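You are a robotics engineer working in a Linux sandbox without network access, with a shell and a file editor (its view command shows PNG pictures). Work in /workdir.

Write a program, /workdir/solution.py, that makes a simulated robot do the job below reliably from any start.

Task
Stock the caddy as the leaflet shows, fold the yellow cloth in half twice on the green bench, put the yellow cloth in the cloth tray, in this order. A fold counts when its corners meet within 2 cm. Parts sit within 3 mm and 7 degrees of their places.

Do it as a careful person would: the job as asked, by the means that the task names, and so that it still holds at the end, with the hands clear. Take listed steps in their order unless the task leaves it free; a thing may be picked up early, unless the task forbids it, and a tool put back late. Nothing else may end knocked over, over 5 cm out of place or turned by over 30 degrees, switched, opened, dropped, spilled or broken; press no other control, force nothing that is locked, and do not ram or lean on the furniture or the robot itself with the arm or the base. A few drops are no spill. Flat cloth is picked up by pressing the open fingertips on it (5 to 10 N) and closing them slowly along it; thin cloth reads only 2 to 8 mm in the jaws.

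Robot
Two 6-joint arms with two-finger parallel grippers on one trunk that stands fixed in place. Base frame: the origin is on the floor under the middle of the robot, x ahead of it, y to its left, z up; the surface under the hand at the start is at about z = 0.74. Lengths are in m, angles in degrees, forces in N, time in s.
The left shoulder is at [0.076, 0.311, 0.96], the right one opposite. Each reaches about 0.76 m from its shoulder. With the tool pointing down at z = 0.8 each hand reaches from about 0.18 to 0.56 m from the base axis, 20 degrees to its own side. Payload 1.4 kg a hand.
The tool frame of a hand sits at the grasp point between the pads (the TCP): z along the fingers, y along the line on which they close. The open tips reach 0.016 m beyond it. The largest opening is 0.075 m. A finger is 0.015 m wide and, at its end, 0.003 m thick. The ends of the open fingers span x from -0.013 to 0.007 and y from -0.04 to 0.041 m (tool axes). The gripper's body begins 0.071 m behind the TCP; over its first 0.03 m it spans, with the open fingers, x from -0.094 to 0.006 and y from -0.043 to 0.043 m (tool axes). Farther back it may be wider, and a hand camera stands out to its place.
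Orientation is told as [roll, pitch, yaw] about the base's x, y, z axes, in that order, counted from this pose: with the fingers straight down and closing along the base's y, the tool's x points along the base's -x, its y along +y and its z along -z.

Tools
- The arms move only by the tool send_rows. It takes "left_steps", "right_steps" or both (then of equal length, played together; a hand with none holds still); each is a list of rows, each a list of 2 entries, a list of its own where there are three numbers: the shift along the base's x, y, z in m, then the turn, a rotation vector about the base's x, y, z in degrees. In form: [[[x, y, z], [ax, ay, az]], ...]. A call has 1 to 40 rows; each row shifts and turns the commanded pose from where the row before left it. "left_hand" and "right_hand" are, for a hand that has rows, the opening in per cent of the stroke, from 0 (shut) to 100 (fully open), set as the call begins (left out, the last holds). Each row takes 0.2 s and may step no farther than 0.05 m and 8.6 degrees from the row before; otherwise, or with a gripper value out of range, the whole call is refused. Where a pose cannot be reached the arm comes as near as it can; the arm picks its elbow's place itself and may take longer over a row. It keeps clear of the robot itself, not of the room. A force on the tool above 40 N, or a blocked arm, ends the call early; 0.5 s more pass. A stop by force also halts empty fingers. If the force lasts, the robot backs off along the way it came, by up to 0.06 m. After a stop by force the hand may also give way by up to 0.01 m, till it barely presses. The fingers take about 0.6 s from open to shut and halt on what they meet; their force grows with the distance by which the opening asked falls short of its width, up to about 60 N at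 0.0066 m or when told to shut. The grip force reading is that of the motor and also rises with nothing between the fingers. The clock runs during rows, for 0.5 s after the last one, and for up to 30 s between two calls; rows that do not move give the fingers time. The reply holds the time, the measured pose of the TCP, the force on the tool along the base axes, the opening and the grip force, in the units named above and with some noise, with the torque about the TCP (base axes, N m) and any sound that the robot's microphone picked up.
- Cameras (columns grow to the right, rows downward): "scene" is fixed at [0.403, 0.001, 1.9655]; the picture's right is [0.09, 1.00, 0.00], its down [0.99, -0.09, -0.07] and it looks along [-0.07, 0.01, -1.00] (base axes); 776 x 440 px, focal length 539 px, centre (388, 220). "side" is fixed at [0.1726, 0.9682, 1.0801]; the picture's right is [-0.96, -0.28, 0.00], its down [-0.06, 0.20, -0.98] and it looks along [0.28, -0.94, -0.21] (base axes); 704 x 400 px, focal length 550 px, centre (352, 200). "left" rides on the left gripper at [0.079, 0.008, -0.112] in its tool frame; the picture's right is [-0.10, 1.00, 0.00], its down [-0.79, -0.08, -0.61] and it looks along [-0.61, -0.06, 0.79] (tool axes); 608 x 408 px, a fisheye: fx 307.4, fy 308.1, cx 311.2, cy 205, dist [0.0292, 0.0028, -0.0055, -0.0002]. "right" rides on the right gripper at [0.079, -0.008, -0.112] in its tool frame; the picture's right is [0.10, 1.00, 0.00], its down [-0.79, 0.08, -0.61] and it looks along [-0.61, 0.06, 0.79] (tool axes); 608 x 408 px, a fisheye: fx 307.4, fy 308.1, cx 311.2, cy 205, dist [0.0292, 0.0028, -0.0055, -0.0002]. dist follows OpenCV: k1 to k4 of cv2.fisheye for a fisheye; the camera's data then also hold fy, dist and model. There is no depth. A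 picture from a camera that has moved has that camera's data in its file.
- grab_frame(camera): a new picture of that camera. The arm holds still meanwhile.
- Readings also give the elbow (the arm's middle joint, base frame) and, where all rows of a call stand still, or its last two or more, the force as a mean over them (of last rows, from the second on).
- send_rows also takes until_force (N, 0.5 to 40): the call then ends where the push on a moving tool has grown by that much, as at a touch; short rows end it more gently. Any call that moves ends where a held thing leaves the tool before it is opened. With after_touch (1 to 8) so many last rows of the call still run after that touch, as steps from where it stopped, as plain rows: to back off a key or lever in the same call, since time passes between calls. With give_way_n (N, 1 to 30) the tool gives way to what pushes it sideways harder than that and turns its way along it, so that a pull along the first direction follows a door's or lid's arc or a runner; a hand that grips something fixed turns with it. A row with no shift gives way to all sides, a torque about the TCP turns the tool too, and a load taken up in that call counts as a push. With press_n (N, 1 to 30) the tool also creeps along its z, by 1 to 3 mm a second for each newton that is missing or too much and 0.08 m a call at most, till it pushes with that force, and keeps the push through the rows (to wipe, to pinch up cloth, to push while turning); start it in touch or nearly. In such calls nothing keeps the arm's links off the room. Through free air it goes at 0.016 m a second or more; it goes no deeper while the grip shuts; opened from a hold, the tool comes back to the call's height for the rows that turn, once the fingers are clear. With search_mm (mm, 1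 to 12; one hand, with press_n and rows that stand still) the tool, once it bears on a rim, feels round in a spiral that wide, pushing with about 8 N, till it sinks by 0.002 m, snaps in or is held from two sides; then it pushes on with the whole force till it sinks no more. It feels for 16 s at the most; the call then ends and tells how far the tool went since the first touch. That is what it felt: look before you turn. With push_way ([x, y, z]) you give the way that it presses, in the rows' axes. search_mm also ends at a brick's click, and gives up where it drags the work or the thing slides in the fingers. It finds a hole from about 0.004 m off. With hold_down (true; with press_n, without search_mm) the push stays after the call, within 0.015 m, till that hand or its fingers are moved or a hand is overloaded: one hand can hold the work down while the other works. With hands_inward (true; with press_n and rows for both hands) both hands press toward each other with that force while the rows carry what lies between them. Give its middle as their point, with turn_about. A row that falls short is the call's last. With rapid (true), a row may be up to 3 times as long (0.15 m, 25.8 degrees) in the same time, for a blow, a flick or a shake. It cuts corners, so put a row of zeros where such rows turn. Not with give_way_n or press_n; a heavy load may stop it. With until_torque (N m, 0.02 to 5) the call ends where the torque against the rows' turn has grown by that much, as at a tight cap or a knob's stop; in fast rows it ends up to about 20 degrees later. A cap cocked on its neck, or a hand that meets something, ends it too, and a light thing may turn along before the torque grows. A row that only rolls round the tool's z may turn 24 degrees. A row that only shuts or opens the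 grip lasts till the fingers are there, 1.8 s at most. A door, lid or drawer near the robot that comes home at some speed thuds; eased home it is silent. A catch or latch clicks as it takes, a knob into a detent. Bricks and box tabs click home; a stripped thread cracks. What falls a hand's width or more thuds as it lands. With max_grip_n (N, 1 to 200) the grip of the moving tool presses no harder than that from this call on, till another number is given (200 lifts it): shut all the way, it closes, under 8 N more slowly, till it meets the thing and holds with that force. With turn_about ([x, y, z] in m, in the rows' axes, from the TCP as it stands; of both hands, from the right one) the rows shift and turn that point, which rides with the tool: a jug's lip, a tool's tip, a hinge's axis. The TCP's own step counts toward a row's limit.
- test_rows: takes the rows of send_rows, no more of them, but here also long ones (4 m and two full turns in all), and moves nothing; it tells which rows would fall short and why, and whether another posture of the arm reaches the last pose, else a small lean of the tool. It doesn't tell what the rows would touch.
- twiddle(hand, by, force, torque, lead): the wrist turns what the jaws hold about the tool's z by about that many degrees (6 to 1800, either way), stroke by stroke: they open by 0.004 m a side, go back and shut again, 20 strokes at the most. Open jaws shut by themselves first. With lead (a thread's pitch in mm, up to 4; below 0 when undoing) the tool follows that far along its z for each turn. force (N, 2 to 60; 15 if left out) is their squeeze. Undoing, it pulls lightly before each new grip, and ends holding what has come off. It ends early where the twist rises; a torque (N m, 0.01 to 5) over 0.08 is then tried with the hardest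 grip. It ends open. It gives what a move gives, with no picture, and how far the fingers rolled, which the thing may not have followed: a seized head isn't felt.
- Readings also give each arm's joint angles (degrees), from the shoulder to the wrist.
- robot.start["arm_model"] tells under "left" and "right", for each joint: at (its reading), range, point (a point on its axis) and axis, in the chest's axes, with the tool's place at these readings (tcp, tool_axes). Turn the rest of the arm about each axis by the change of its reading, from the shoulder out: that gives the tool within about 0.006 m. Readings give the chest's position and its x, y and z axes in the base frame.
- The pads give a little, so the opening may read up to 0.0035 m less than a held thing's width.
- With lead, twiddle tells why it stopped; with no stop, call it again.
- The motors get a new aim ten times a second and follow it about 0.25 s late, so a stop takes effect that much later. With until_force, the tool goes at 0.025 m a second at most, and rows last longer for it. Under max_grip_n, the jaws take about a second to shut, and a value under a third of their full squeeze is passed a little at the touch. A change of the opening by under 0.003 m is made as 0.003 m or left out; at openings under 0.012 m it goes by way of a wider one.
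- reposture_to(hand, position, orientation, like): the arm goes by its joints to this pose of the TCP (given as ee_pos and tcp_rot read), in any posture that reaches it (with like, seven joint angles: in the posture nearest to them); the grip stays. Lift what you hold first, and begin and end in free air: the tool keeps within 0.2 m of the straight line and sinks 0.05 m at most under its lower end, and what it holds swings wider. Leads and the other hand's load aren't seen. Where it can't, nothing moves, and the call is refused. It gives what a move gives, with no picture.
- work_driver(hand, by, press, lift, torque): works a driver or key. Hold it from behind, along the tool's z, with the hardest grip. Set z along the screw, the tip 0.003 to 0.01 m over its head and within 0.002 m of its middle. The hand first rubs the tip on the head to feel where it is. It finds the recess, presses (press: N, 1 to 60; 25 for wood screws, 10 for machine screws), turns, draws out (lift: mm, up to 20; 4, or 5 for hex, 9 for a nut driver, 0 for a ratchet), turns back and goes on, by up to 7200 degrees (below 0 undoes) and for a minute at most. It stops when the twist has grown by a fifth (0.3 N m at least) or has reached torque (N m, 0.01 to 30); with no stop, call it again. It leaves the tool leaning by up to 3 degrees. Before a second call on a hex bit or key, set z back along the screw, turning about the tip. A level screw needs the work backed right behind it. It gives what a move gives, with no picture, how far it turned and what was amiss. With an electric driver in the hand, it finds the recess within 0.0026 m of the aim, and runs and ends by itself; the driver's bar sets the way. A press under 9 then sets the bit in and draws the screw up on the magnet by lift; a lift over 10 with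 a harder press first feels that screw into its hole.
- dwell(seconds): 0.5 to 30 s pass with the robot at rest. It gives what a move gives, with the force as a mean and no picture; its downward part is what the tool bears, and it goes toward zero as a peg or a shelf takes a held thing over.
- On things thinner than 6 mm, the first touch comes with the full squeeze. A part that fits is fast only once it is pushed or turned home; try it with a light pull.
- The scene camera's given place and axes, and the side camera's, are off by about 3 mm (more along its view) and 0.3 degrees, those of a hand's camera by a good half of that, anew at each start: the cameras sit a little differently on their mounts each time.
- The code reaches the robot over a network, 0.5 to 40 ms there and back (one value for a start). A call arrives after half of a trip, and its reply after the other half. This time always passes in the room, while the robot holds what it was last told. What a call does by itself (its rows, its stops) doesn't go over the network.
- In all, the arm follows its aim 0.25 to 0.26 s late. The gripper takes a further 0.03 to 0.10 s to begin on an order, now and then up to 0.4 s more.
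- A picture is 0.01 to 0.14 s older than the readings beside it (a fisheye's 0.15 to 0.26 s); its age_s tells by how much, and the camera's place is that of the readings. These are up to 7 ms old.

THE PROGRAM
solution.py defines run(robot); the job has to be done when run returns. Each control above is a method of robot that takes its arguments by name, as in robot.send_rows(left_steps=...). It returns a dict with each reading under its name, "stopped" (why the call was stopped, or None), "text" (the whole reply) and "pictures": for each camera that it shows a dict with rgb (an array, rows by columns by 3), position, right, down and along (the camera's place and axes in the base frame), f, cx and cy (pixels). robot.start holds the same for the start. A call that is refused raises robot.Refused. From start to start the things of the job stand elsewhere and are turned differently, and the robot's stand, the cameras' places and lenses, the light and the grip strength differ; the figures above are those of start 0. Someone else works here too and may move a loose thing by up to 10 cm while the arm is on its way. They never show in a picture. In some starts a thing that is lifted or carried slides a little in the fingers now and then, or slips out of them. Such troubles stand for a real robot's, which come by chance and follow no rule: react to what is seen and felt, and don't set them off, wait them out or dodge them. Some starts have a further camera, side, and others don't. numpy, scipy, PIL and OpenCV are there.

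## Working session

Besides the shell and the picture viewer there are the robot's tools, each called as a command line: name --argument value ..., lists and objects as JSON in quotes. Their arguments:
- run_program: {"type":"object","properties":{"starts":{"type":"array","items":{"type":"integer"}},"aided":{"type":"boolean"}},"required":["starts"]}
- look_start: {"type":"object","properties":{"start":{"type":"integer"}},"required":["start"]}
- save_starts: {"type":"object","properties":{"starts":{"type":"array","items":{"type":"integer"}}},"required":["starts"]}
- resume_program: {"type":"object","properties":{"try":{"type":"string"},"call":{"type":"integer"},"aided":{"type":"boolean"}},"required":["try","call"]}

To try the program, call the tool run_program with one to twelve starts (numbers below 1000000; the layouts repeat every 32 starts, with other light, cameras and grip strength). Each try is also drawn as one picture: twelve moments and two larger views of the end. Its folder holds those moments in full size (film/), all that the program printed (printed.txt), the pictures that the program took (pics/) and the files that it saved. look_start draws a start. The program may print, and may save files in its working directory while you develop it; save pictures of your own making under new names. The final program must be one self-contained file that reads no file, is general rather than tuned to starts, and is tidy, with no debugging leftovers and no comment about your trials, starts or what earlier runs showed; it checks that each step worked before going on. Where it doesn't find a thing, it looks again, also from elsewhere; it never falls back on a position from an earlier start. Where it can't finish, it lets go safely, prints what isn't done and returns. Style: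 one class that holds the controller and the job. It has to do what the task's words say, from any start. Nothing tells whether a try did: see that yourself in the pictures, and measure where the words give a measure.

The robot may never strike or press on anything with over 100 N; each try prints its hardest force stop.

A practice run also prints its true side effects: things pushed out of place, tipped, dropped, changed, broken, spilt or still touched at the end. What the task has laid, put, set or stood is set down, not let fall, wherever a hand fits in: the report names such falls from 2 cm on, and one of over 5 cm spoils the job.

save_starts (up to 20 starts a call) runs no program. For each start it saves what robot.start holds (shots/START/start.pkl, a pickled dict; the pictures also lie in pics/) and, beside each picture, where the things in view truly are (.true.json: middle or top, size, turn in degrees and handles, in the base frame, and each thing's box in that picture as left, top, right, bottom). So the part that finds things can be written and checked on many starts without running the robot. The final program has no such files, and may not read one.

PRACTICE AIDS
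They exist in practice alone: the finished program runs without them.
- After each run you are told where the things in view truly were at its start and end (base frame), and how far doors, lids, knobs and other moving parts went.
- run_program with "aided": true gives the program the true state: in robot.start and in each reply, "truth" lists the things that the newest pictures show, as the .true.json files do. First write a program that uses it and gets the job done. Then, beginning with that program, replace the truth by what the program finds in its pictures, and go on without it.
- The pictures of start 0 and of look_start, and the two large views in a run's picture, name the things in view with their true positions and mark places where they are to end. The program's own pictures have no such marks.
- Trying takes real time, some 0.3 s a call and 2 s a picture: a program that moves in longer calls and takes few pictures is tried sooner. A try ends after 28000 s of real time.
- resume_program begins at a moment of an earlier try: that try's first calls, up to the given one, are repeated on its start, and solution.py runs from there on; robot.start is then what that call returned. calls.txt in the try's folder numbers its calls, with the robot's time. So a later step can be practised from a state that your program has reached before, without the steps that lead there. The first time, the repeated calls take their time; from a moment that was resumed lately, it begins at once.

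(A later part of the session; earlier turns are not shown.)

```bash
cd /workdir/src; wc -l *.py; cat a_geometry.py
```

```text
  405 a_geometry.py
  315 b_vision.py
  347 c_core.py
  275 d_caddy.py
  329 e_cloth.py
 1671 total
"""Stock the caddy, fold the yellow cloth in half twice and lay it in the cloth tray.

The things are found by their colours and located by fitting their edges in the pictures.
One Kalman filter holds their places together with the errors of the arms and cameras, so
every picture also calibrates the arm that took it. Lengths are in m and angles in radians,
except in the tables of shapes, which are in mm.
"""
import itertools
from types import SimpleNamespace as Bag

import cv2
import numpy as np
from numpy.linalg import inv, norm
from scipy.spatial import cKDTree
from scipy.spatial.transform import Rotation

MM = 0.001
DEG = np.pi / 180
TABLE = 0.74
CELL = 4 * MM
UP = np.array([0.0, 0.0, 1.0])
HANDS = ("left", "right")


# ---------------------------------------------------------------- poses

def rot_x(angle):
    c, s = np.cos(angle), np.sin(angle)
    return np.array([[1, 0, 0], [0, c, -s], [0, s, c]])


def rot_y(angle):
    c, s = np.cos(angle), np.sin(angle)
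    return np.array([[c, 0, s], [0, 1, 0], [-s, 0, c]])


def rot_z(angle):
    c, s = np.cos(angle), np.sin(angle)
    return np.array([[c, -s, 0], [s, c, 0], [0, 0, 1]])


def turn(vector):
    return cv2.Rodrigues(np.asarray(vector, float))[0]


def turn_vector(matrix):
    return Rotation.from_matrix(matrix).as_rotvec()


def pose(position=(0, 0, 0), rotation=np.eye(3)):
    frame = np.eye(4)
    frame[:3, :3], frame[:3, 3] = rotation, position
    return frame


def apply(frame, points):
    return np.asarray(points) @ frame[:3, :3].T + frame[:3, 3]


def shifted(frame, shift):
    return pose(shift) @ frame


def nudge(twist):
    return pose(twist[:3], turn(twist[3:]))


def difference(start, end):
    """The twist, in the axes of start, that nudges start onto end."""
    step = inv(start) @ end
    return np.r_[step[:3, 3], turn_vector(step[:3, :3])]


def blend(start, end, share):
    return start @ nudge(share * difference(start, end))


def unit(vector):
    return vector / np.maximum(norm(vector, axis=-1, keepdims=True), 1e-9)


def bearing(vector):
    return np.arctan2(vector[1], vector[0])


def heading_vector(angle):
    return np.array([np.cos(angle), np.sin(angle), 0.0])


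def wrap(angle, period=2 * np.pi):
    return (angle + period / 2) % period - period / 2


def lattice(*axes):
    return np.stack(np.meshgrid(*axes, indexing="ij"), -1).reshape(-1, len(axes))


# ---------------------------------------------------------------- the arms

SHOULDER = {"left": np.array([0.06, 0.3, 0.96]), "right": np.array([0.06, -0.3, 0.96])}
SHOULDER_LINK, UPPER_ARM, FOREARM, WRIST_LINK = 0.02, 0.264, (0.245, 0.06), 0.0739
WRIST_TO_TCP = np.array([0.044, 0.0, 0.1663])
FINGERS_DOWN = np.diag([-1.0, 1.0, -1.0])
JOINT_LOW = np.array([-140, -80, -66, -84, -84, -114]) * DEG
JOINT_HIGH = np.array([140, 114, 82, 84, 84, 114]) * DEG
JOINT_LAG = np.array([0.25, 0.65, 0.45, 0.45, 0.35, 0.3]) * DEG
JOINT_STIFFNESS = np.array([80.0, 80.0, 80.0, 10.0, 10.0, 10.0])
STROKE = 0.075
FINGER_TIP = 0.016


def chain(hand, q):
    """The tool's pose, and each joint's axis and a point on it."""
    base = rot_z(q[0])
    pitch = base @ rot_y(q[1] + q[2] + q[3])
    shoulder = SHOULDER[hand] + SHOULDER_LINK * base[:, 0]
    elbow = shoulder + UPPER_ARM * (base @ rot_y(q[1]))[:, 2]
    knuckle = elbow + base @ rot_y(q[1] + q[2]) @ (FOREARM[0], 0, FOREARM[1])
    wrist = knuckle + WRIST_LINK * pitch[:, 0]
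    rotation = pitch @ rot_z(q[4]) @ rot_x(q[5]) @ rot_y(np.pi / 2)
    axes = [UP, base[:, 1], base[:, 1], base[:, 1], pitch[:, 2], rotation[:, 2]]
    points = [SHOULDER[hand], shoulder, elbow, knuckle, wrist, wrist]
    return pose(wrist + rotation @ WRIST_TO_TCP, rotation), np.array(axes), np.array(points)


def forward(hand, q):
    return chain(hand, q)[0]


def levers(hand, q, point):
    """How a point that rides with the tool moves with each joint, one row a joint."""
    tool, axes, points = chain(hand, q)
    return np.cross(axes, apply(tool, point) - points)


def inverse(hand, tool):
    """The joint angles for a pose; out of reach, those of a pose near it with a joint at its limit."""
    wrist = apply(tool, -WRIST_TO_TCP) - SHOULDER[hand]
    azimuth = bearing(wrist)
    r = rot_z(-azimuth) @ tool[:3, :3] @ rot_y(-np.pi / 2)
    pitch = np.arctan2(-r[2, 0], r[0, 0])
    out = norm(wrist[:2]) - SHOULDER_LINK - WRIST_LINK * np.cos(pitch)
    up = wrist[2] + WRIST_LINK * np.sin(pitch)
    fore, crook = np.hypot(*FOREARM), np.arctan2(*FOREARM)
    bend = np.arccos(np.clip((out ** 2 + up ** 2 - UPPER_ARM ** 2 - fore ** 2) / (2 * UPPER_ARM * fore), -1, 1))
    elbow = np.clip(bend - crook, JOINT_LOW[2], JOINT_HIGH[2])
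    shoulder = np.arctan2(out, up) - np.arctan2(fore * np.sin(elbow + crook), UPPER_ARM + fore * np.cos(elbow + crook))
    return np.clip([azimuth, shoulder, elbow, wrap(pitch - shoulder - elbow), np.arcsin(np.clip(r[1, 0], -1, 1)),
                    np.arctan2(-r[1, 2], r[1, 1])], JOINT_LOW, JOINT_HIGH)


def joint_margin(q):
    return min((q - JOINT_LOW).min(), (JOINT_HIGH - q).min())


def leaning(heading, tilt):
    """The tool's axes with the fingers leaning from straight down toward a heading."""
    return rot_z(heading) @ rot_y(-tilt) @ FINGERS_DOWN


def read_tool(reply, hand):
    angles = Rotation.from_euler("xyz", reply[hand + "_tcp_rot"], degrees=True)
    return pose(reply[hand + "_ee_pos"], angles.as_matrix() @ FINGERS_DOWN)


def row_between(start, end):
    return np.array([end[:3, 3] - start[:3, 3], turn_vector(end[:3, :3] @ start[:3, :3].T) / DEG])


def straight(hand, start, end, count=None):
    """Joint angles along the straight way between two poses."""
    count = count or int(norm(end[:3, 3] - start[:3, 3]) / 0.03) + 1
    return [inverse(hand, blend(start, end, k / count)) for k in range(1, count + 1)]


# The gripper in its tool frame, in mm: a finger as (z, back edge, thickness), the rest as boxes.
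FINGER = np.array([[-66, -97, 25], [-55, -97, 25], [-45, -78, 23], [-30, -52, 17], [-10, -35, 9], [16, -13, 3]])
FINGER_FRONT = 7
HAND_BOXES = np.array([[[-97, -50, -108], [7, 50, -64]],
                       [[-80, -36, -215], [-8, 36, -108]],
                       [[7, -19, -135], [91, 19, -100]]])
HAND_CAMERA = np.array([0.079, 0.0, -0.112])


def hand_distance(points, opening):
    """Distance from the gripper of points given in its tool frame."""
    points = points / MM
    x, y, z = points[..., 0], abs(points[..., 1]) - opening / MM / 2, points[..., 2]
    back, thickness = (np.interp(z, FINGER[:, 0], FINGER[:, k]) for k in (1, 2))
    gaps = [np.stack([np.maximum(0.75 * (back - x), x - FINGER_FRONT), np.maximum(-y, y - thickness),
                      np.maximum(FINGER[0, 0] - z, z - FINGER[-1, 0])], -1)]
    gaps += [np.maximum(low - points, points - high) for low, high in HAND_BOXES]
    gaps = np.array(gaps)
    return (norm(np.maximum(gaps, 0), axis=-1) + np.minimum(gaps.max(-1), 0)).min(0) * MM


def body_margin(hand, tool):
    """How far the hand's camera and fingers stay outside the zone round the robot's own body."""
    margins = []
    for point, keep_off in ((apply(tool, HAND_CAMERA), 0.0), (tool[:3, 3], -0.02)):
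        margins += [max(point[0] - 0.195, point[2] - 0.935) - keep_off,
                    norm(point[:2] - SHOULDER[hand][:2]) - 0.115, norm(point[:2]) - 0.17]
    return min(margins)


def hand_hulls(opening):
    """Corners of convex pieces that together cover the gripper, in its tool frame."""
    hulls = [lattice(*box.T) for box in HAND_BOXES]
    for side, k in itertools.product((-1, 1), range(len(FINGER) - 1)):
        hulls.append(np.array([[x, side * (opening / MM / 2 + y), z] for z, back, thickness in FINGER[k:k + 2]
                               for x in (back, FINGER_FRONT) for y in (0, thickness)]))
    return [hull * MM for hull in hulls]


SHUT_HAND, OPEN_HAND = (np.concatenate(hand_hulls(opening)) for opening in (0, STROKE))


def hand_corners(opening):
    return SHUT_HAND + opening / STROKE * (OPEN_HAND - SHUT_HAND)


def hands_apart(first, second):
    """The gap between two grippers at these poses."""
    return min(hand_distance(apply(inv(a) @ b, SHUT_HAND), 0).min() for a, b in ((first, second), (second, first)))


def strain_of(hand, tool, opening, obstacles):
    """How awkward a pose of a hand is; infinite if it is out of reach or too tight."""
    heights = apply(tool, hand_corners(opening))[:, 2] - TABLE
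    if heights.min() < 2 * MM or body_margin(hand, tool) < 0:
        return np.inf
    q = inverse(hand, tool)
    margin = min(joint_margin(q), joint_margin(inverse(hand, shifted(tool, 0.04 * UP))))
    if margin < 1.5 * DEG:
        return np.inf
    near = obstacles[norm(obstacles - tool[:3, 3], axis=1) < 0.2]
    room = min(hand_distance(apply(inv(tool), near), opening).min(initial=1), heights[:8 * len(HAND_BOXES)].min())
    if room < MM:
        return np.inf
    sight = np.linspace(apply(tool, HAND_CAMERA), tool[:3, 3] - 0.03 * UP, 12)[:-2]
    blocked = norm(near[:, None] - sight, axis=2).min(initial=1) < 12 * MM
    return (10 * MM / room) ** 2 + (8 * DEG / margin) ** 2 + blocked + norm(q[4:]) ** 2 / 2


def arm_hulls(hand, q, opening):
    """Corners of convex pieces that together cover an arm, in the base frame."""
    tool, _, joints = chain(hand, q)
    cube = lattice(*[(-0.04, 0.04)] * 3) @ rot_z(q[0]).T
    return ([apply(tool, hull) for hull in hand_hulls(opening)]
            + [np.r_[start + cube, end + cube] for start, end in zip(joints[1:4], joints[2:5])])


# ---------------------------------------------------------------- the things

def solid(profile, at=(0, 0), half=None, bore=None, marks=None):
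    """An upright solid from its (radius, height) profile: round, or a box grown by the radius.

    marks lists the profile's corners that show as lines even where they are not on the outline.
    """
    return Bag(profile=np.array(profile) * MM, at=np.array(at) * MM, marks=marks,
               half=None if half is None else np.array(half) * MM, bore=None if bore is None else bore * MM)


def distance(shape, points):
    """Roughly the signed distance of points from a shape, which is a list of solids."""
    nearest = np.full(points.shape[:-1], np.inf)
    for part in shape:
        x, y, z = points[..., 0] - part.at[0], points[..., 1] - part.at[1], points[..., 2]
        r = np.hypot(x, y) if part.half is None else np.maximum(abs(x) - part.half[0], abs(y) - part.half[1])
        side = r - np.interp(z, part.profile[:, 1], part.profile[:, 0])
        if part.bore is not None:
            side = np.maximum(side, part.bore - r)
        ends = np.maximum(part.profile[0, 1] - z, z - part.profile[-1, 1])
        nearest = np.minimum(nearest, np.maximum(side, ends))
    return nearest


def midpoints(start, end, step):
    count = max(1, round(norm(end - start) / step))
    return start + (np.arange(count)[:, None] + 0.5) / count * (end - start)


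def loop(part, radius, height, step):
    """Points round a solid at one height, and the level directions that point out of it."""
    if part.half is None:
        count = max(4, round(2 * np.pi * radius / step))
        angles = 2 * np.pi * np.arange(count) / count
        out = np.c_[np.cos(angles), np.sin(angles)]
        points = radius * out
    else:
        corners = np.array([[1, 1], [-1, 1], [-1, -1], [1, -1]]) * (part.half + radius)
        sides = [midpoints(corners[k - 1], corners[k], step) for k in range(4)]
        out = np.repeat([[1, 0], [0, 1], [-1, 0], [0, -1]], [len(side) for side in sides], 0)
        points = np.concatenate(sides)
    return np.c_[points + part.at, np.full(len(points), height)], np.c_[out, np.zeros(len(out))]


def skin(shape, step):
    """Evenly spread points on a shape's outside, and their normals."""
    points, normals = [], []
    for part in shape:
        inner = part.bore if part.bore is not None else 0.0 if part.half is None else -part.half.min()
        outline = np.r_[part.profile, [[inner, part.profile[-1, 1]]]]
        for start, end in zip(outline, outline[1:]):
            outward, upward = unit(end - start)[::-1] * (1, -1)
            for radius, height in midpoints(start, end, step):
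                ring, out = loop(part, radius, height, step)
                points.append(ring)
                normals.append(outward * out + upward * UP)
    points, normals = np.concatenate(points), np.concatenate(normals)
    bare = distance(shape, points + 0.5 * MM * normals) > 0
    return points[bare], normals[bare]


def edges(shape, eye, step):
    """Points on the creases, marks and outlines of a shape as seen from eye, and their directions."""
    points, directions = [], []

    def add_line(start, end):
        points.append(midpoints(start, end, step))
        directions.append(np.tile(unit(end - start), (len(points[-1]), 1)))

    for part in shape:
        low, high = part.profile[0, 1], part.profile[-1, 1]
        toward = eye[:2] - part.at
        slopes = np.diff(np.r_[[[0, low]], part.profile, [[0, high]]], axis=0)
        bores = [] if part.bore is None else [(part.bore, low), (part.bore, high)]
        for k, (radius, height) in enumerate([*part.profile, *bores]):
            ring, out = loop(part, radius, height, step)
            if part.marks is not None and k not in part.marks:
                before, after = (rise * (out[:, :2] @ toward - radius) - run * (eye[2] - height)
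                                 for run, rise in slopes[k:k + 2])
                ring, out = ring[before * after < 0], out[before * after < 0]
            points.append(ring)
            directions.append(np.cross(UP, out))
        for (r0, z0), (r1, z1) in zip(part.profile, part.profile[1:]):
            if part.half is not None:
                for sign in lattice((-1, 1), (-1, 1)):
                    add_line(np.r_[part.at + sign * (part.half + r0), z0], np.r_[part.at + sign * (part.half + r1), z1])
            elif z1 - z0 > MM:
                cosine = (r0 + (r1 - r0) * (eye[2] - z0) / (z1 - z0)) / max(norm(toward), 1e-9)
                for side in (-1, 1) if abs(cosine) < 1 else ():
                    out = heading_vector(bearing(toward) + side * np.arccos(cosine))
                    add_line(np.r_[part.at, z0] + r0 * out, np.r_[part.at, z1] + r1 * out)
    return np.concatenate(points), np.concatenate(directions)


def hidden(points, eye, bodies):
    """Which points lie behind any of the bodies, each a (kind, pose), as seen from eye."""
    rays = unit(eye - points)
    steps = np.r_[np.arange(1.2, 40, 1.2), np.arange(40, 200, 3)] * MM
    covered = np.zeros(len(points), bool)
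    for kind, frame in bodies:
        offset = apply(frame, kind.middle) - points
        passing = norm(offset - rays * np.maximum((offset * rays).sum(1, keepdims=True), 0), axis=1)
        near = np.flatnonzero((passing < kind.reach) & ~covered)
        probes = apply(inv(frame), points[near, None] + steps[:, None] * rays[near, None])
        covered[near] = (distance(kind.shape, probes.astype(np.float32)) < -0.25 * MM).any(1)
    return covered


def kind_of(shape, paint, step=5 * MM, squeeze=25, **more):
    """A kind of thing. paint lists (colour, lowest, highest) bands of its surface, the telling one first."""
    points, normals = skin(shape, step)
    low, high = points.min(0), points.max(0)
    bands = [(colour, (points[:, 2] >= start * MM) & (points[:, 2] <= end * MM)) for colour, start, end in paint]
    return Bag(shape=shape, points=points, normals=normals, bands=bands, middle=(low + high) / 2,
               reach=norm(high - low) / 2 + step, height=high[2], round=shape[0].half is None,
               half=np.maximum(high, -low)[:2], squeeze=squeeze, **more)


FLOOR, RIM, WALL = 10.5, 33.5, 3
ITEMS = {
    "tissue pack": kind_of(
        [solid([(0, 0), (0, 70)], half=(9.9, 25.9))],
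        [("blue", 0, 71)], socket=(60, 30), holds=(54, 60, 66)),
    "dropper bottle": kind_of(
        [solid([(14.2, 0), (15.8, 2), (15.8, 25), (15.8, 50.5), (8.3, 63.5)], marks=(2, 3)),
         solid([(9.6, 63.5), (9.6, 77.5)], marks=(0,)), solid([(4.9, 77.5), (4.9, 95)], marks=())],
        [("brown", 51, 63), ("murky", 0, 24), ("label", 26, 49), ("black", 64, 96)], socket=(0, 30), holds=(47, 52)),
    "air blower": kind_of(
        [solid([(18.5, 0), (21.3, 2.7), (21.3, 50.7), (18.7, 62.8), (7.8, 74.6)], marks=()),
         solid([(5.4, 74.6), (1.7, 115)], marks=(0,))],
        [("red", 0, 73)], squeeze=10, socket=(-66, 30), holds=(49, 54)),
    "finger cot jar": kind_of(
        [solid([(18.8, 0), (18.8, 49)], marks=()), solid([(19.8, 49), (19.8, 60)])],
        [("orange", 50, 61), ("label", 0, 48)], socket=(60, -34.3), holds=(50, 56)),
    "swab tube": kind_of(
        [solid([(10.8, 0), (10.8, 63)], marks=()), solid([(11.8, 63), (11.8, 78)])],
        [("green", 64, 79), ("label", 38, 60)], step=4 * MM, socket=(0, -34.3), holds=(67, 73)),
    "inspection torch": kind_of(
        [solid([(8.7, 0), (8.7, 53.6)], marks=()), solid([(10.5, 53.6), (10.5, 70)])],
        [("purple", 0, 52), ("white", 69.5, 71)], step=4 * MM, socket=(-66, -34.3), holds=(58, 65)),
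}
LEAFLET_STEPS = (("tissue pack", "dropper bottle", "air blower"), ("finger cot jar", "swab tube", "inspection torch"))
BORES = {"dropper bottle": 17.3, "air blower": 22.7, "finger cot jar": 20.2, "swab tube": 12.2, "inspection torch": 10.1}
CADDY = kind_of(
    [solid([(0, 0), (0, FLOOR)], half=(97.8, 63.6)),
     solid([(WALL, FLOOR), (WALL, RIM)], ITEMS["tissue pack"].socket, half=(11.2, 27.2), bore=0),
     *(solid([(bore + WALL, FLOOR), (bore + WALL, RIM)], ITEMS[name].socket, bore=bore) for name, bore in BORES.items())],
    [("grey", 0, 40)], step=9 * MM)
TRAY = kind_of(
    [solid([(0, 0), (0, 4)], half=(104, 104), marks=()), solid([(5, 0), (5, 22)], half=(104, 104), bore=0)],
    [("white", 0, 30)], step=16 * MM)
KINDS = {"caddy": CADDY, "tray": TRAY, **ITEMS}
```

```bash
cd /workdir/src; cat c_core.py
```

```text
# ---------------------------------------------------------------- the job

# Standard deviations of an arm's errors: joint offsets, play, sag for each m of lever,
# what wanders with the posture, and the twist of the camera on its mount.
ARM_DOUBT = np.array([[1.6 * DEG] * 6, [0.15 * DEG] * 5 + [0.4 * DEG], [0.01 * DEG] + [2.5 * DEG] * 2 + [6 * DEG] * 3,
                      [0.2 * DEG] * 6, [1.5 * MM] * 3 + [0.2 * DEG] * 3])
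USUAL_PLAY = np.array([0.25, 0.1, 0.15, 0.15, 0.2, 0.3]) * DEG
SCENE_DOUBT = np.array([3 * MM, 3 * MM, 6 * MM] + [0.3 * DEG] * 3)
HAND_WEIGHT_AT = np.array([-0.035, 0.0, -0.1])
SHEET = 0.296
TIP = np.array([0.006, 0.0, FINGER_TIP])
SIDE = {"left": 1, "right": -1}
WORK_PLACE = np.array([0.42, -0.04])
# By the number of folds made: how high the cloth's corners stand in mm, and where in its frame the hands press to slide it.
CORNER_HEIGHTS = ((2, 2, 2, 2), (10, 10, 4, 4), (14, 14, 9, 9))
PRESS_SPOTS = (((-0.08, 0.11, 0), (-0.08, -0.11, 0)), ((-0.105, 0.03, 0), (0.105, -0.025, 0)))
P = dict(w=(0.046, 0.046, 0.045), f=(10, 12, 10), g=(25, 25, 25), firm=(200, 200, 200), relief=(None,) * 3, pull=(3.5, 3.5), stretch=(0.008, 0.006),
         low=0.008, hang=0.16, trail=0.17, drag=(0, 0), roll=(45, 45),
         inset=((0.014, 0.014), (0.014, 0.014)), tilts=(((15, 22, 30, 38),) * 2, ((35,), (35,))), ways=((1,), (1,)), slide=6, rel=0.025,
         holds=((45, 0.016, 0.016),), lean=7, high=0.05)
STILL = [[0.0] * 3] * 2
# Grasps as (the fingers' tilt against the item's axis in degrees, how far the TCP stays off that axis in mm).
UPRIGHT_GRASPS = [(tilt, 0) for tilt in (10, 0, 16, 22, 28, 32, 36, 40, 44, 48, 54)]
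LYING_GRASPS = [(tilt, back) for back in (2, 6, 10, 14) for tilt in (58, 64, -50, -56, 90, -90)]


class Job:
    """Moves the arms, keeps track of the things, and does the steps of the job.

    A step that goes wrong raises RuntimeError; the loop round it looks again and tries anew.
    """

    def __init__(self, robot):
        self.robot = robot
        sizes = {"scene": 6, **dict.fromkeys(HANDS, ARM_DOUBT.size), **dict.fromkeys(KINDS, 6), "cloth": 12}
        ends = np.cumsum(list(sizes.values()))
        self.slot = {name: slice(end - size, end) for (name, size), end in zip(sizes.items(), ends)}
        self.errors = np.zeros(ends[-1])
        self.doubt = np.diag(np.r_[SCENE_DOUBT, ARM_DOUBT.ravel(), ARM_DOUBT.ravel(), np.zeros(6 * len(KINDS) + 12)] ** 2)
        pictures = robot.start["pictures"]
        self.scene_pose = camera_pose(pictures["scene"])
        self.tone = dict.fromkeys(("scene", *HANDS), np.array([-0.2, -0.18, 4.6], np.float32))
        self.arms, self.things, self.leaflet, self.view, self.overview = {}, {}, None, None, None
        self.cloth, self.cloth_yaw, self.folds, self.closed_end = None, 0.0, 0, 1
        for hand in HANDS:
            tool = read_tool(robot.start, hand)
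            q = inverse(hand, tool)
            self.arms[hand] = Bag(q=q, aim=tool, way=np.zeros(6), slack=np.zeros(6), opening=STROKE,
                                  mount=inv(tool) @ camera_pose(pictures[hand]))
            self.errors[self.slot[hand]].reshape(5, 6)[1] = USUAL_PLAY
            self.note_joints(hand, q)

    # ---- where things are

    def link_error(self, hand, errors, slack, lever):
        offset, play, sag, wander, _ = errors[self.slot[hand]].reshape(5, 6)
        return offset - play * slack + sag * lever + wander

    def joints(self, hand, errors=None):
        """The true joint angles of an arm."""
        arm = self.arms[hand]
        return arm.q + self.link_error(hand, self.errors if errors is None else errors, arm.slack, arm.lever)

    def frame(self, name, errors=None):
        """The true pose of a hand's tool or of a thing; None is the base."""
        errors = self.errors if errors is None else errors
        if name is None:
            return np.eye(4)
        if name in HANDS:
            return forward(name, self.joints(name, errors))
        thing = self.things[name]
        return self.frame(thing.parent, errors) @ thing.local @ nudge(errors[self.slot[name]])

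    def eye(self, camera, errors=None):
        errors = self.errors if errors is None else errors
        mounted = self.scene_pose if camera == "scene" else self.frame(camera, errors) @ self.arms[camera].mount
        return mounted @ nudge(errors[self.slot[camera]][-6:])

    def sensitivity(self, function, *names):
        """How the pose that function makes of the errors twists with each one that bears on the names."""
        columns, names = set(), list(names)
        for name in filter(None, names):
            columns.update(range(len(self.errors))[self.slot[name]])
            names += [self.things[name].parent] if name in self.things else []
        now, matrix = function(self.errors), np.zeros((6, len(self.errors)))
        for column in columns:
            step = inv(now) @ function(self.errors + 1e-6 * (np.arange(len(self.errors)) == column))
            matrix[:, column] = step[[0, 1, 2, 2, 0, 1], [3, 3, 3, 1, 2, 0]] / 1e-6
        return matrix

    def enter(self, name, parent, frame, doubt):
        """Starts afresh on a thing that is at about this pose."""
        slot = self.slot[name]
        self.things[name] = Bag(parent=parent, local=inv(self.frame(parent)) @ frame)
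        self.errors[slot] = self.doubt[slot] = self.doubt[:, slot] = 0
        self.doubt[slot, slot] = doubt

    def attach(self, name, parent):
        """From now on the thing rides with a hand or the caddy, or with None stands on the bench."""
        def local(errors):
            return inv(self.frame(parent, errors)) @ self.frame(name, errors)

        change = np.eye(len(self.errors))
        change[self.slot[name]] = self.sensitivity(local, name, parent)
        self.things[name] = Bag(parent=parent, local=local(self.errors))
        self.errors[self.slot[name]] = 0
        self.doubt = change @ self.doubt @ change.T

    def loosen(self, name, doubt):
        self.doubt[self.slot[name], self.slot[name]] += doubt

    def bodies(self, *but):
        return [(KINDS[name], self.frame(name)) for name in self.things if name not in but]

    def children(self, parent):
        return [name for name, thing in self.things.items() if thing.parent == parent]

    # ---- looking

    def measure(self, camera, name, extra=None):
        """Fits a thing to the newest picture and, if that convinces, learns from it.

        extra is further doubt about the thing's pose, which is kept only if the fit convinces.
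        """
        def relative(errors):
            return inv(self.eye(camera, errors)) @ self.frame(name, errors)

        kind, view, frame = KINDS[name], self.view, self.frame(name)
        view.pose = self.eye(camera)
        sight = apply(inv(frame), view.pose[:3, 3]) - kind.middle
        if norm(project(view, apply(frame, kind.middle)) - view.centre) > 420 or camera in HANDS and norm(sight) > 0.42:
            return None
        extra = np.zeros((6, 6)) if extra is None else extra
        matrix = self.sensitivity(relative, camera, name)
        blur = 0.3 * norm(sight) / view.focal[0]
        flaw = np.diag([blur ** 2] * 3 + [(blur / kind.reach) ** 2] * 3)
        flaw[:3, :3] += np.outer(sight, sight) * (blur / kind.reach) ** 2 * 4
        prior = matrix @ self.doubt @ matrix.T + extra + flaw
        fit = register(view, kind, frame, prior, self.bodies(name))
        if convincing(fit) and fit.surprise < 6:
            self.loosen(name, extra)
            gain = self.doubt @ matrix.T @ inv(prior)
            linear = relative(self.errors) @ nudge(fit.twist)
            self.errors += gain @ fit.twist
            self.errors += gain @ (difference(relative(self.errors), linear) - flaw @ inv(prior) @ fit.twist)
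            self.doubt -= gain @ (prior - fit.covariance) @ gain.T
            self.doubt = (self.doubt + self.doubt.T) / 2
            view.seen[name], view.pose = fit, self.eye(camera)
        return fit

    def look(self, camera):
        """Takes a picture and measures the known things in it. Gives the names of those seen."""
        picture = self.robot.grab_frame(camera=camera)["pictures"][camera]
        if camera in HANDS:
            self.note_joints(camera, inverse(camera, camera_pose(picture) @ inv(self.arms[camera].mount)))
        view = self.view = view_of(picture, self.tone[camera])
        self.tone[camera], view.pose, view.seen, view.camera = view.tone, self.eye(camera), {}, camera
        hulls = [self.leaflet] if camera == "scene" and self.leaflet is not None else []
        for hand, arm in self.arms.items():
            if hand == camera:
                view.shade = 0.8
                own = hand_hulls(arm.gap)
                hulls += [apply(self.frame(hand), hull) for hull in own[:1] + own[len(HAND_BOXES):]]
            else:
                hulls += arm_hulls(hand, self.joints(hand), arm.gap)
        mask_out(view, hulls)
        for name in KINDS:
            if name in self.things and self.things[name].parent in HANDS:
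                self.measure_held(camera, name)
            elif name in self.things and (name != "tray" or camera == "scene"):
                self.measure(camera, name, resting_doubt(self.frame(name), 0.25 * MM, 0.1 * DEG, tipping=0))
        return set(view.seen)

    def measure_held(self, camera, name):
        """Measures a thing in the fingers, allowing for ever larger slides until a fit convinces."""
        if camera != self.things[name].parent:
            return
        closing = self.frame(name)[:3, :3].T @ self.frame(camera)[:3, 1]
        grip = apply(inv(self.frame(name)), self.frame(camera)[:3, 3])
        pivoting = np.r_[np.cross(grip, closing), closing]
        for slide, swing in ((0.5 * MM, 0.7 * DEG), (4 * MM, 4 * DEG), (8 * MM, 10 * DEG)):
            extra = np.diag(np.square([0.3 * slide] * 2 + [slide] + [0.2 * swing] * 3))
            self.measure(camera, name, extra + np.outer(pivoting, pivoting) * swing ** 2)
            if name in self.view.seen:
                return

    def find(self, name, within=None, lying=False, better_than=0.0):
        """Searches the newest picture for a thing on the bench: everywhere, or within a distance of its last place."""
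        step = (8 if name in ("caddy", "tray") else 5) * MM
        if within is not None:
            places = apply(self.frame(name), KINDS[name].middle)[:2] + lattice(*[np.arange(-within, within, step)] * 2)
        else:
            places = lattice(np.arange(0.18, 0.82, step), np.arange(-0.78 if name == "tray" else -0.2, 0.75, step))
        if self.leaflet is not None:
            behind = unit(self.leaflet[2] - self.leaflet[0])[:2]
            places = places[(places - self.leaflet[0, :2]) @ behind < -0.01]
        fit = detect(self.view, KINDS[name], places, self.bodies(name, *self.children(name)), lying)
        if fit is None or fit.quality < better_than:
            return False
        yaw = 0 if KINDS[name].round and not lying else 5 * DEG
        self.enter(name, None, fit.pose, resting_doubt(fit.pose, 10 * MM, yaw))
        self.measure(self.view.camera, name)
        return True

    # ---- moving

    def note_joints(self, hand, q, turned_at=None):
        """Takes in a new reading of the motors; turned_at is where each one last set out in its present way."""
        arm, wander = self.arms[hand], self.slot[hand].start + 18 + np.arange(6)
        play = np.maximum(self.errors[self.slot[hand]][6:12], 0.1 * DEG)
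        since, slack = turned_at or (arm.q, arm.slack)
        kept = np.exp(-norm(q - arm.q) / (30 * DEG))
        self.errors[wander] *= kept
        self.doubt[wander] *= kept
        self.doubt[:, wander] *= kept
        self.doubt[wander, wander] += (1 - kept ** 2) * ARM_DOUBT[3] ** 2 + (0.05 * DEG) ** 2
        arm.q, arm.slack = q, np.clip(slack + (q - since) / play, -1, 1)
        arm.lever = -levers(hand, q, HAND_WEIGHT_AT)[:, 2]
        arm.gap = getattr(arm, "gap", STROKE)

    def note_reply(self, reply, turned_at=None):
        for hand, arm in self.arms.items():
            self.note_joints(hand, inverse(hand, read_tool(reply, hand)), (turned_at or {}).get(hand))
            arm.gap, arm.force = reply[hand + "_finger_gap"], np.array(reply[hand + "_ft_force"])

    def take_aim(self, hand):
        """Makes the commanded pose, which is unknown at first and after a stop, the present one."""
        arm = self.arms[hand]
        arm.aim = forward(hand, arm.q)
        angles = Rotation.from_matrix(arm.aim[:3, :3] @ FINGERS_DOWN).as_euler("xyz", degrees=True)
        try:
            self.note_reply(self.robot.reposture_to(hand=hand, position=arm.aim[:3, 3].tolist(), orientation=angles.tolist()))
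        except self.robot.Refused:
            pass

    def send(self, rows, turned_at=None, **options):
        """Plays rows, given for each hand. A call that ends early is a setback."""
        for first in range(0, len(next(iter(rows.values()))), 40):
            reply = self.robot.send_rows(**{hand + "_steps": steps[first:first + 40] for hand, steps in rows.items()},
                                         **options)
            trouble = reply["stopped"] or next((line for line in reply["text"].split("\n") if "out of reach" in line), None)
            if trouble:
                self.note_reply(reply)
                for hand in rows:
                    self.take_aim(hand)
                raise RuntimeError(trouble)
        self.note_reply(reply, turned_at)

    def follow(self, paths, pace=0.04, push=None, pushing=False, settle=1, **options):
        """Moves the hands together through equally many true joint angles, by at most pace in a row.

        The commands lead the joints by their friction and play. push gives the force that each
        hand's fingertips are to bear on something at the end or, with pushing, all along.
        """
        aims, turned_at = {}, {}
        for hand, path in paths.items():
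            arm, before = self.arms[hand], self.joints(hand)
            since, slack, aims[hand] = arm.q.copy(), arm.slack.copy(), [arm.aim]
            for q in path:
                way = np.clip(arm.way + (q - before) / (0.08 * DEG), -1, 1)
                motors = q - self.link_error(hand, self.errors, way, -levers(hand, q, HAND_WEIGHT_AT)[:, 2])
                turning = (way * arm.way < 0) & (q is not path[0])
                since[turning], slack[turning] = (before - q + motors)[turning], arm.way[turning]
                arm.way, before = way, q
                lead = JOINT_LAG * way
                if push is not None and (pushing or q is path[-1]):
                    lead = lead + levers(hand, q, TIP) @ push[hand] / JOINT_STIFFNESS
                aims[hand].append(forward(hand, motors + lead))
            arm.aim, turned_at[hand] = aims[hand][-1], (since, slack)
        rows = {hand: [] for hand in paths}
        for k in range(len(next(iter(paths.values())))):
            steps = {hand: row_between(aims[hand][k], aims[hand][k + 1]) for hand in paths}
            count = int(max(max(norm(shift) / pace, norm(spin) / 8) for shift, spin in steps.values())) + 1
            for hand, step in steps.items():
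                rows[hand] += [(step / count).tolist()] * count
        self.send({hand: steps + [STILL] * settle for hand, steps in rows.items()}, turned_at, **options)

    def move(self, goals, **options):
        """Moves the hands straight to true poses."""
        count = int(max(norm(goal[:3, 3] - self.frame(hand)[:3, 3]) for hand, goal in goals.items()) / 0.03) + 1
        self.follow({hand: straight(hand, self.frame(hand), goal, count) for hand, goal in goals.items()}, **options)

    def grip(self, openings, force=200, rows=2):
        for hand, opening in openings.items():
            self.arms[hand].opening = min(opening, STROKE)
        self.send({hand: [STILL] * rows for hand in openings}, max_grip_n=force,
                  **{hand + "_hand": 100 * self.arms[hand].opening / STROKE for hand in openings})

    def obstacles(self, *but):
        """Points on everything that stands on the bench."""
        points = [apply(self.frame(name), KINDS[name].points) for name, thing in self.things.items()
                  if name not in but and thing.parent not in HANDS]
        if self.leaflet is not None:
            points += [midpoints(low, high, 0.02) for low, high in
                       zip(np.linspace(*self.leaflet[:2], 22), np.linspace(*self.leaflet[2:], 22))]
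        return np.concatenate(points + [np.zeros((1, 3))])

    def room(self, hand, tool, obstacles):
        """The clearance of a hand, and of what it carries, at a pose."""
        near = obstacles[norm(obstacles - tool[:3, 3], axis=1) < 0.22]
        gaps = [hand_distance(apply(inv(tool), near), self.arms[hand].gap).min(initial=1),
                apply(tool, hand_corners(self.arms[hand].gap))[:, 2].min() - TABLE]
        for name in self.children(hand):
            carried = tool @ inv(self.frame(hand)) @ self.frame(name)
            gaps += [distance(KINDS[name].shape, apply(inv(carried), near)).min(initial=1),
                     apply(carried, KINDS[name].points)[:, 2].min() - TABLE]
        return min(gaps)

    def way_to(self, hand, goal):
        """Joint angles up from here, across as low as is clear of the things, and down to the goal."""
        start, obstacles, best = self.frame(hand), self.obstacles(), None
        for height in np.arange(min(start[2, 3], goal[2, 3]), 1.06, 0.02):
            ends = [shifted(end, max(height - end[2, 3], 0) * UP) for end in (start, goal)]
            first, last = (inverse(hand, end) for end in ends)
            across = np.linspace(first, last, int(abs(last - first).max() / (5 * DEG)) + 2)
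            tools = [forward(hand, q) for q in across]
            spare = min(min(self.room(hand, tool, obstacles) - 0.022, body_margin(hand, tool) + 0.005) for tool in tools)
            if best is None or spare > best[0]:
                rise = straight(hand, start, ends[0]) if height > start[2, 3] else []
                descent = straight(hand, ends[1], goal) if height > goal[2, 3] else []
                best = spare, rise + list(across[1:]) + descent
            if spare > 0:
                break
        return best[1]

    def travel(self, goals):
        """Takes the hands to true poses over everything that stands in between."""
        paths = {hand: self.way_to(hand, goal) for hand, goal in goals.items()}
        count = max(len(path) for path in paths.values())
        self.follow({hand: path + [path[-1].copy() for _ in range(count - len(path))] for hand, path in paths.items()})

    def park(self, *hands):
        """Draws the hands back beside the shoulders: out of the scene camera's way, yet clear of the wall on the right."""
        headings = {"left": 80 * DEG, "right": -52 * DEG}
        self.travel({hand: pose(SHOULDER[hand] + 0.23 * heading_vector(headings[hand]) + 0.02 * UP,
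                                leaning(headings[hand], 10 * DEG)) for hand in hands})

    def peer(self, hand, place, side=0.0):
        """Looks at a place on the bench from above, with the fingers just beyond it and out of the way."""
        toward = place - SHOULDER[hand]
        tilt, short = (np.interp(norm(toward[:2]), (0.42, 0.62), span) for span in ((10 * DEG, 30 * DEG), (0.03, 0.12)))
        heading = bearing(toward) + side
        position = SHOULDER[hand] + np.clip(norm(toward[:2]) - short, 0.25, 0.55) * heading_vector(heading) - 0.04 * UP
        self.travel({hand: pose(position, leaning(heading, tilt))})
        return self.look(hand)
```

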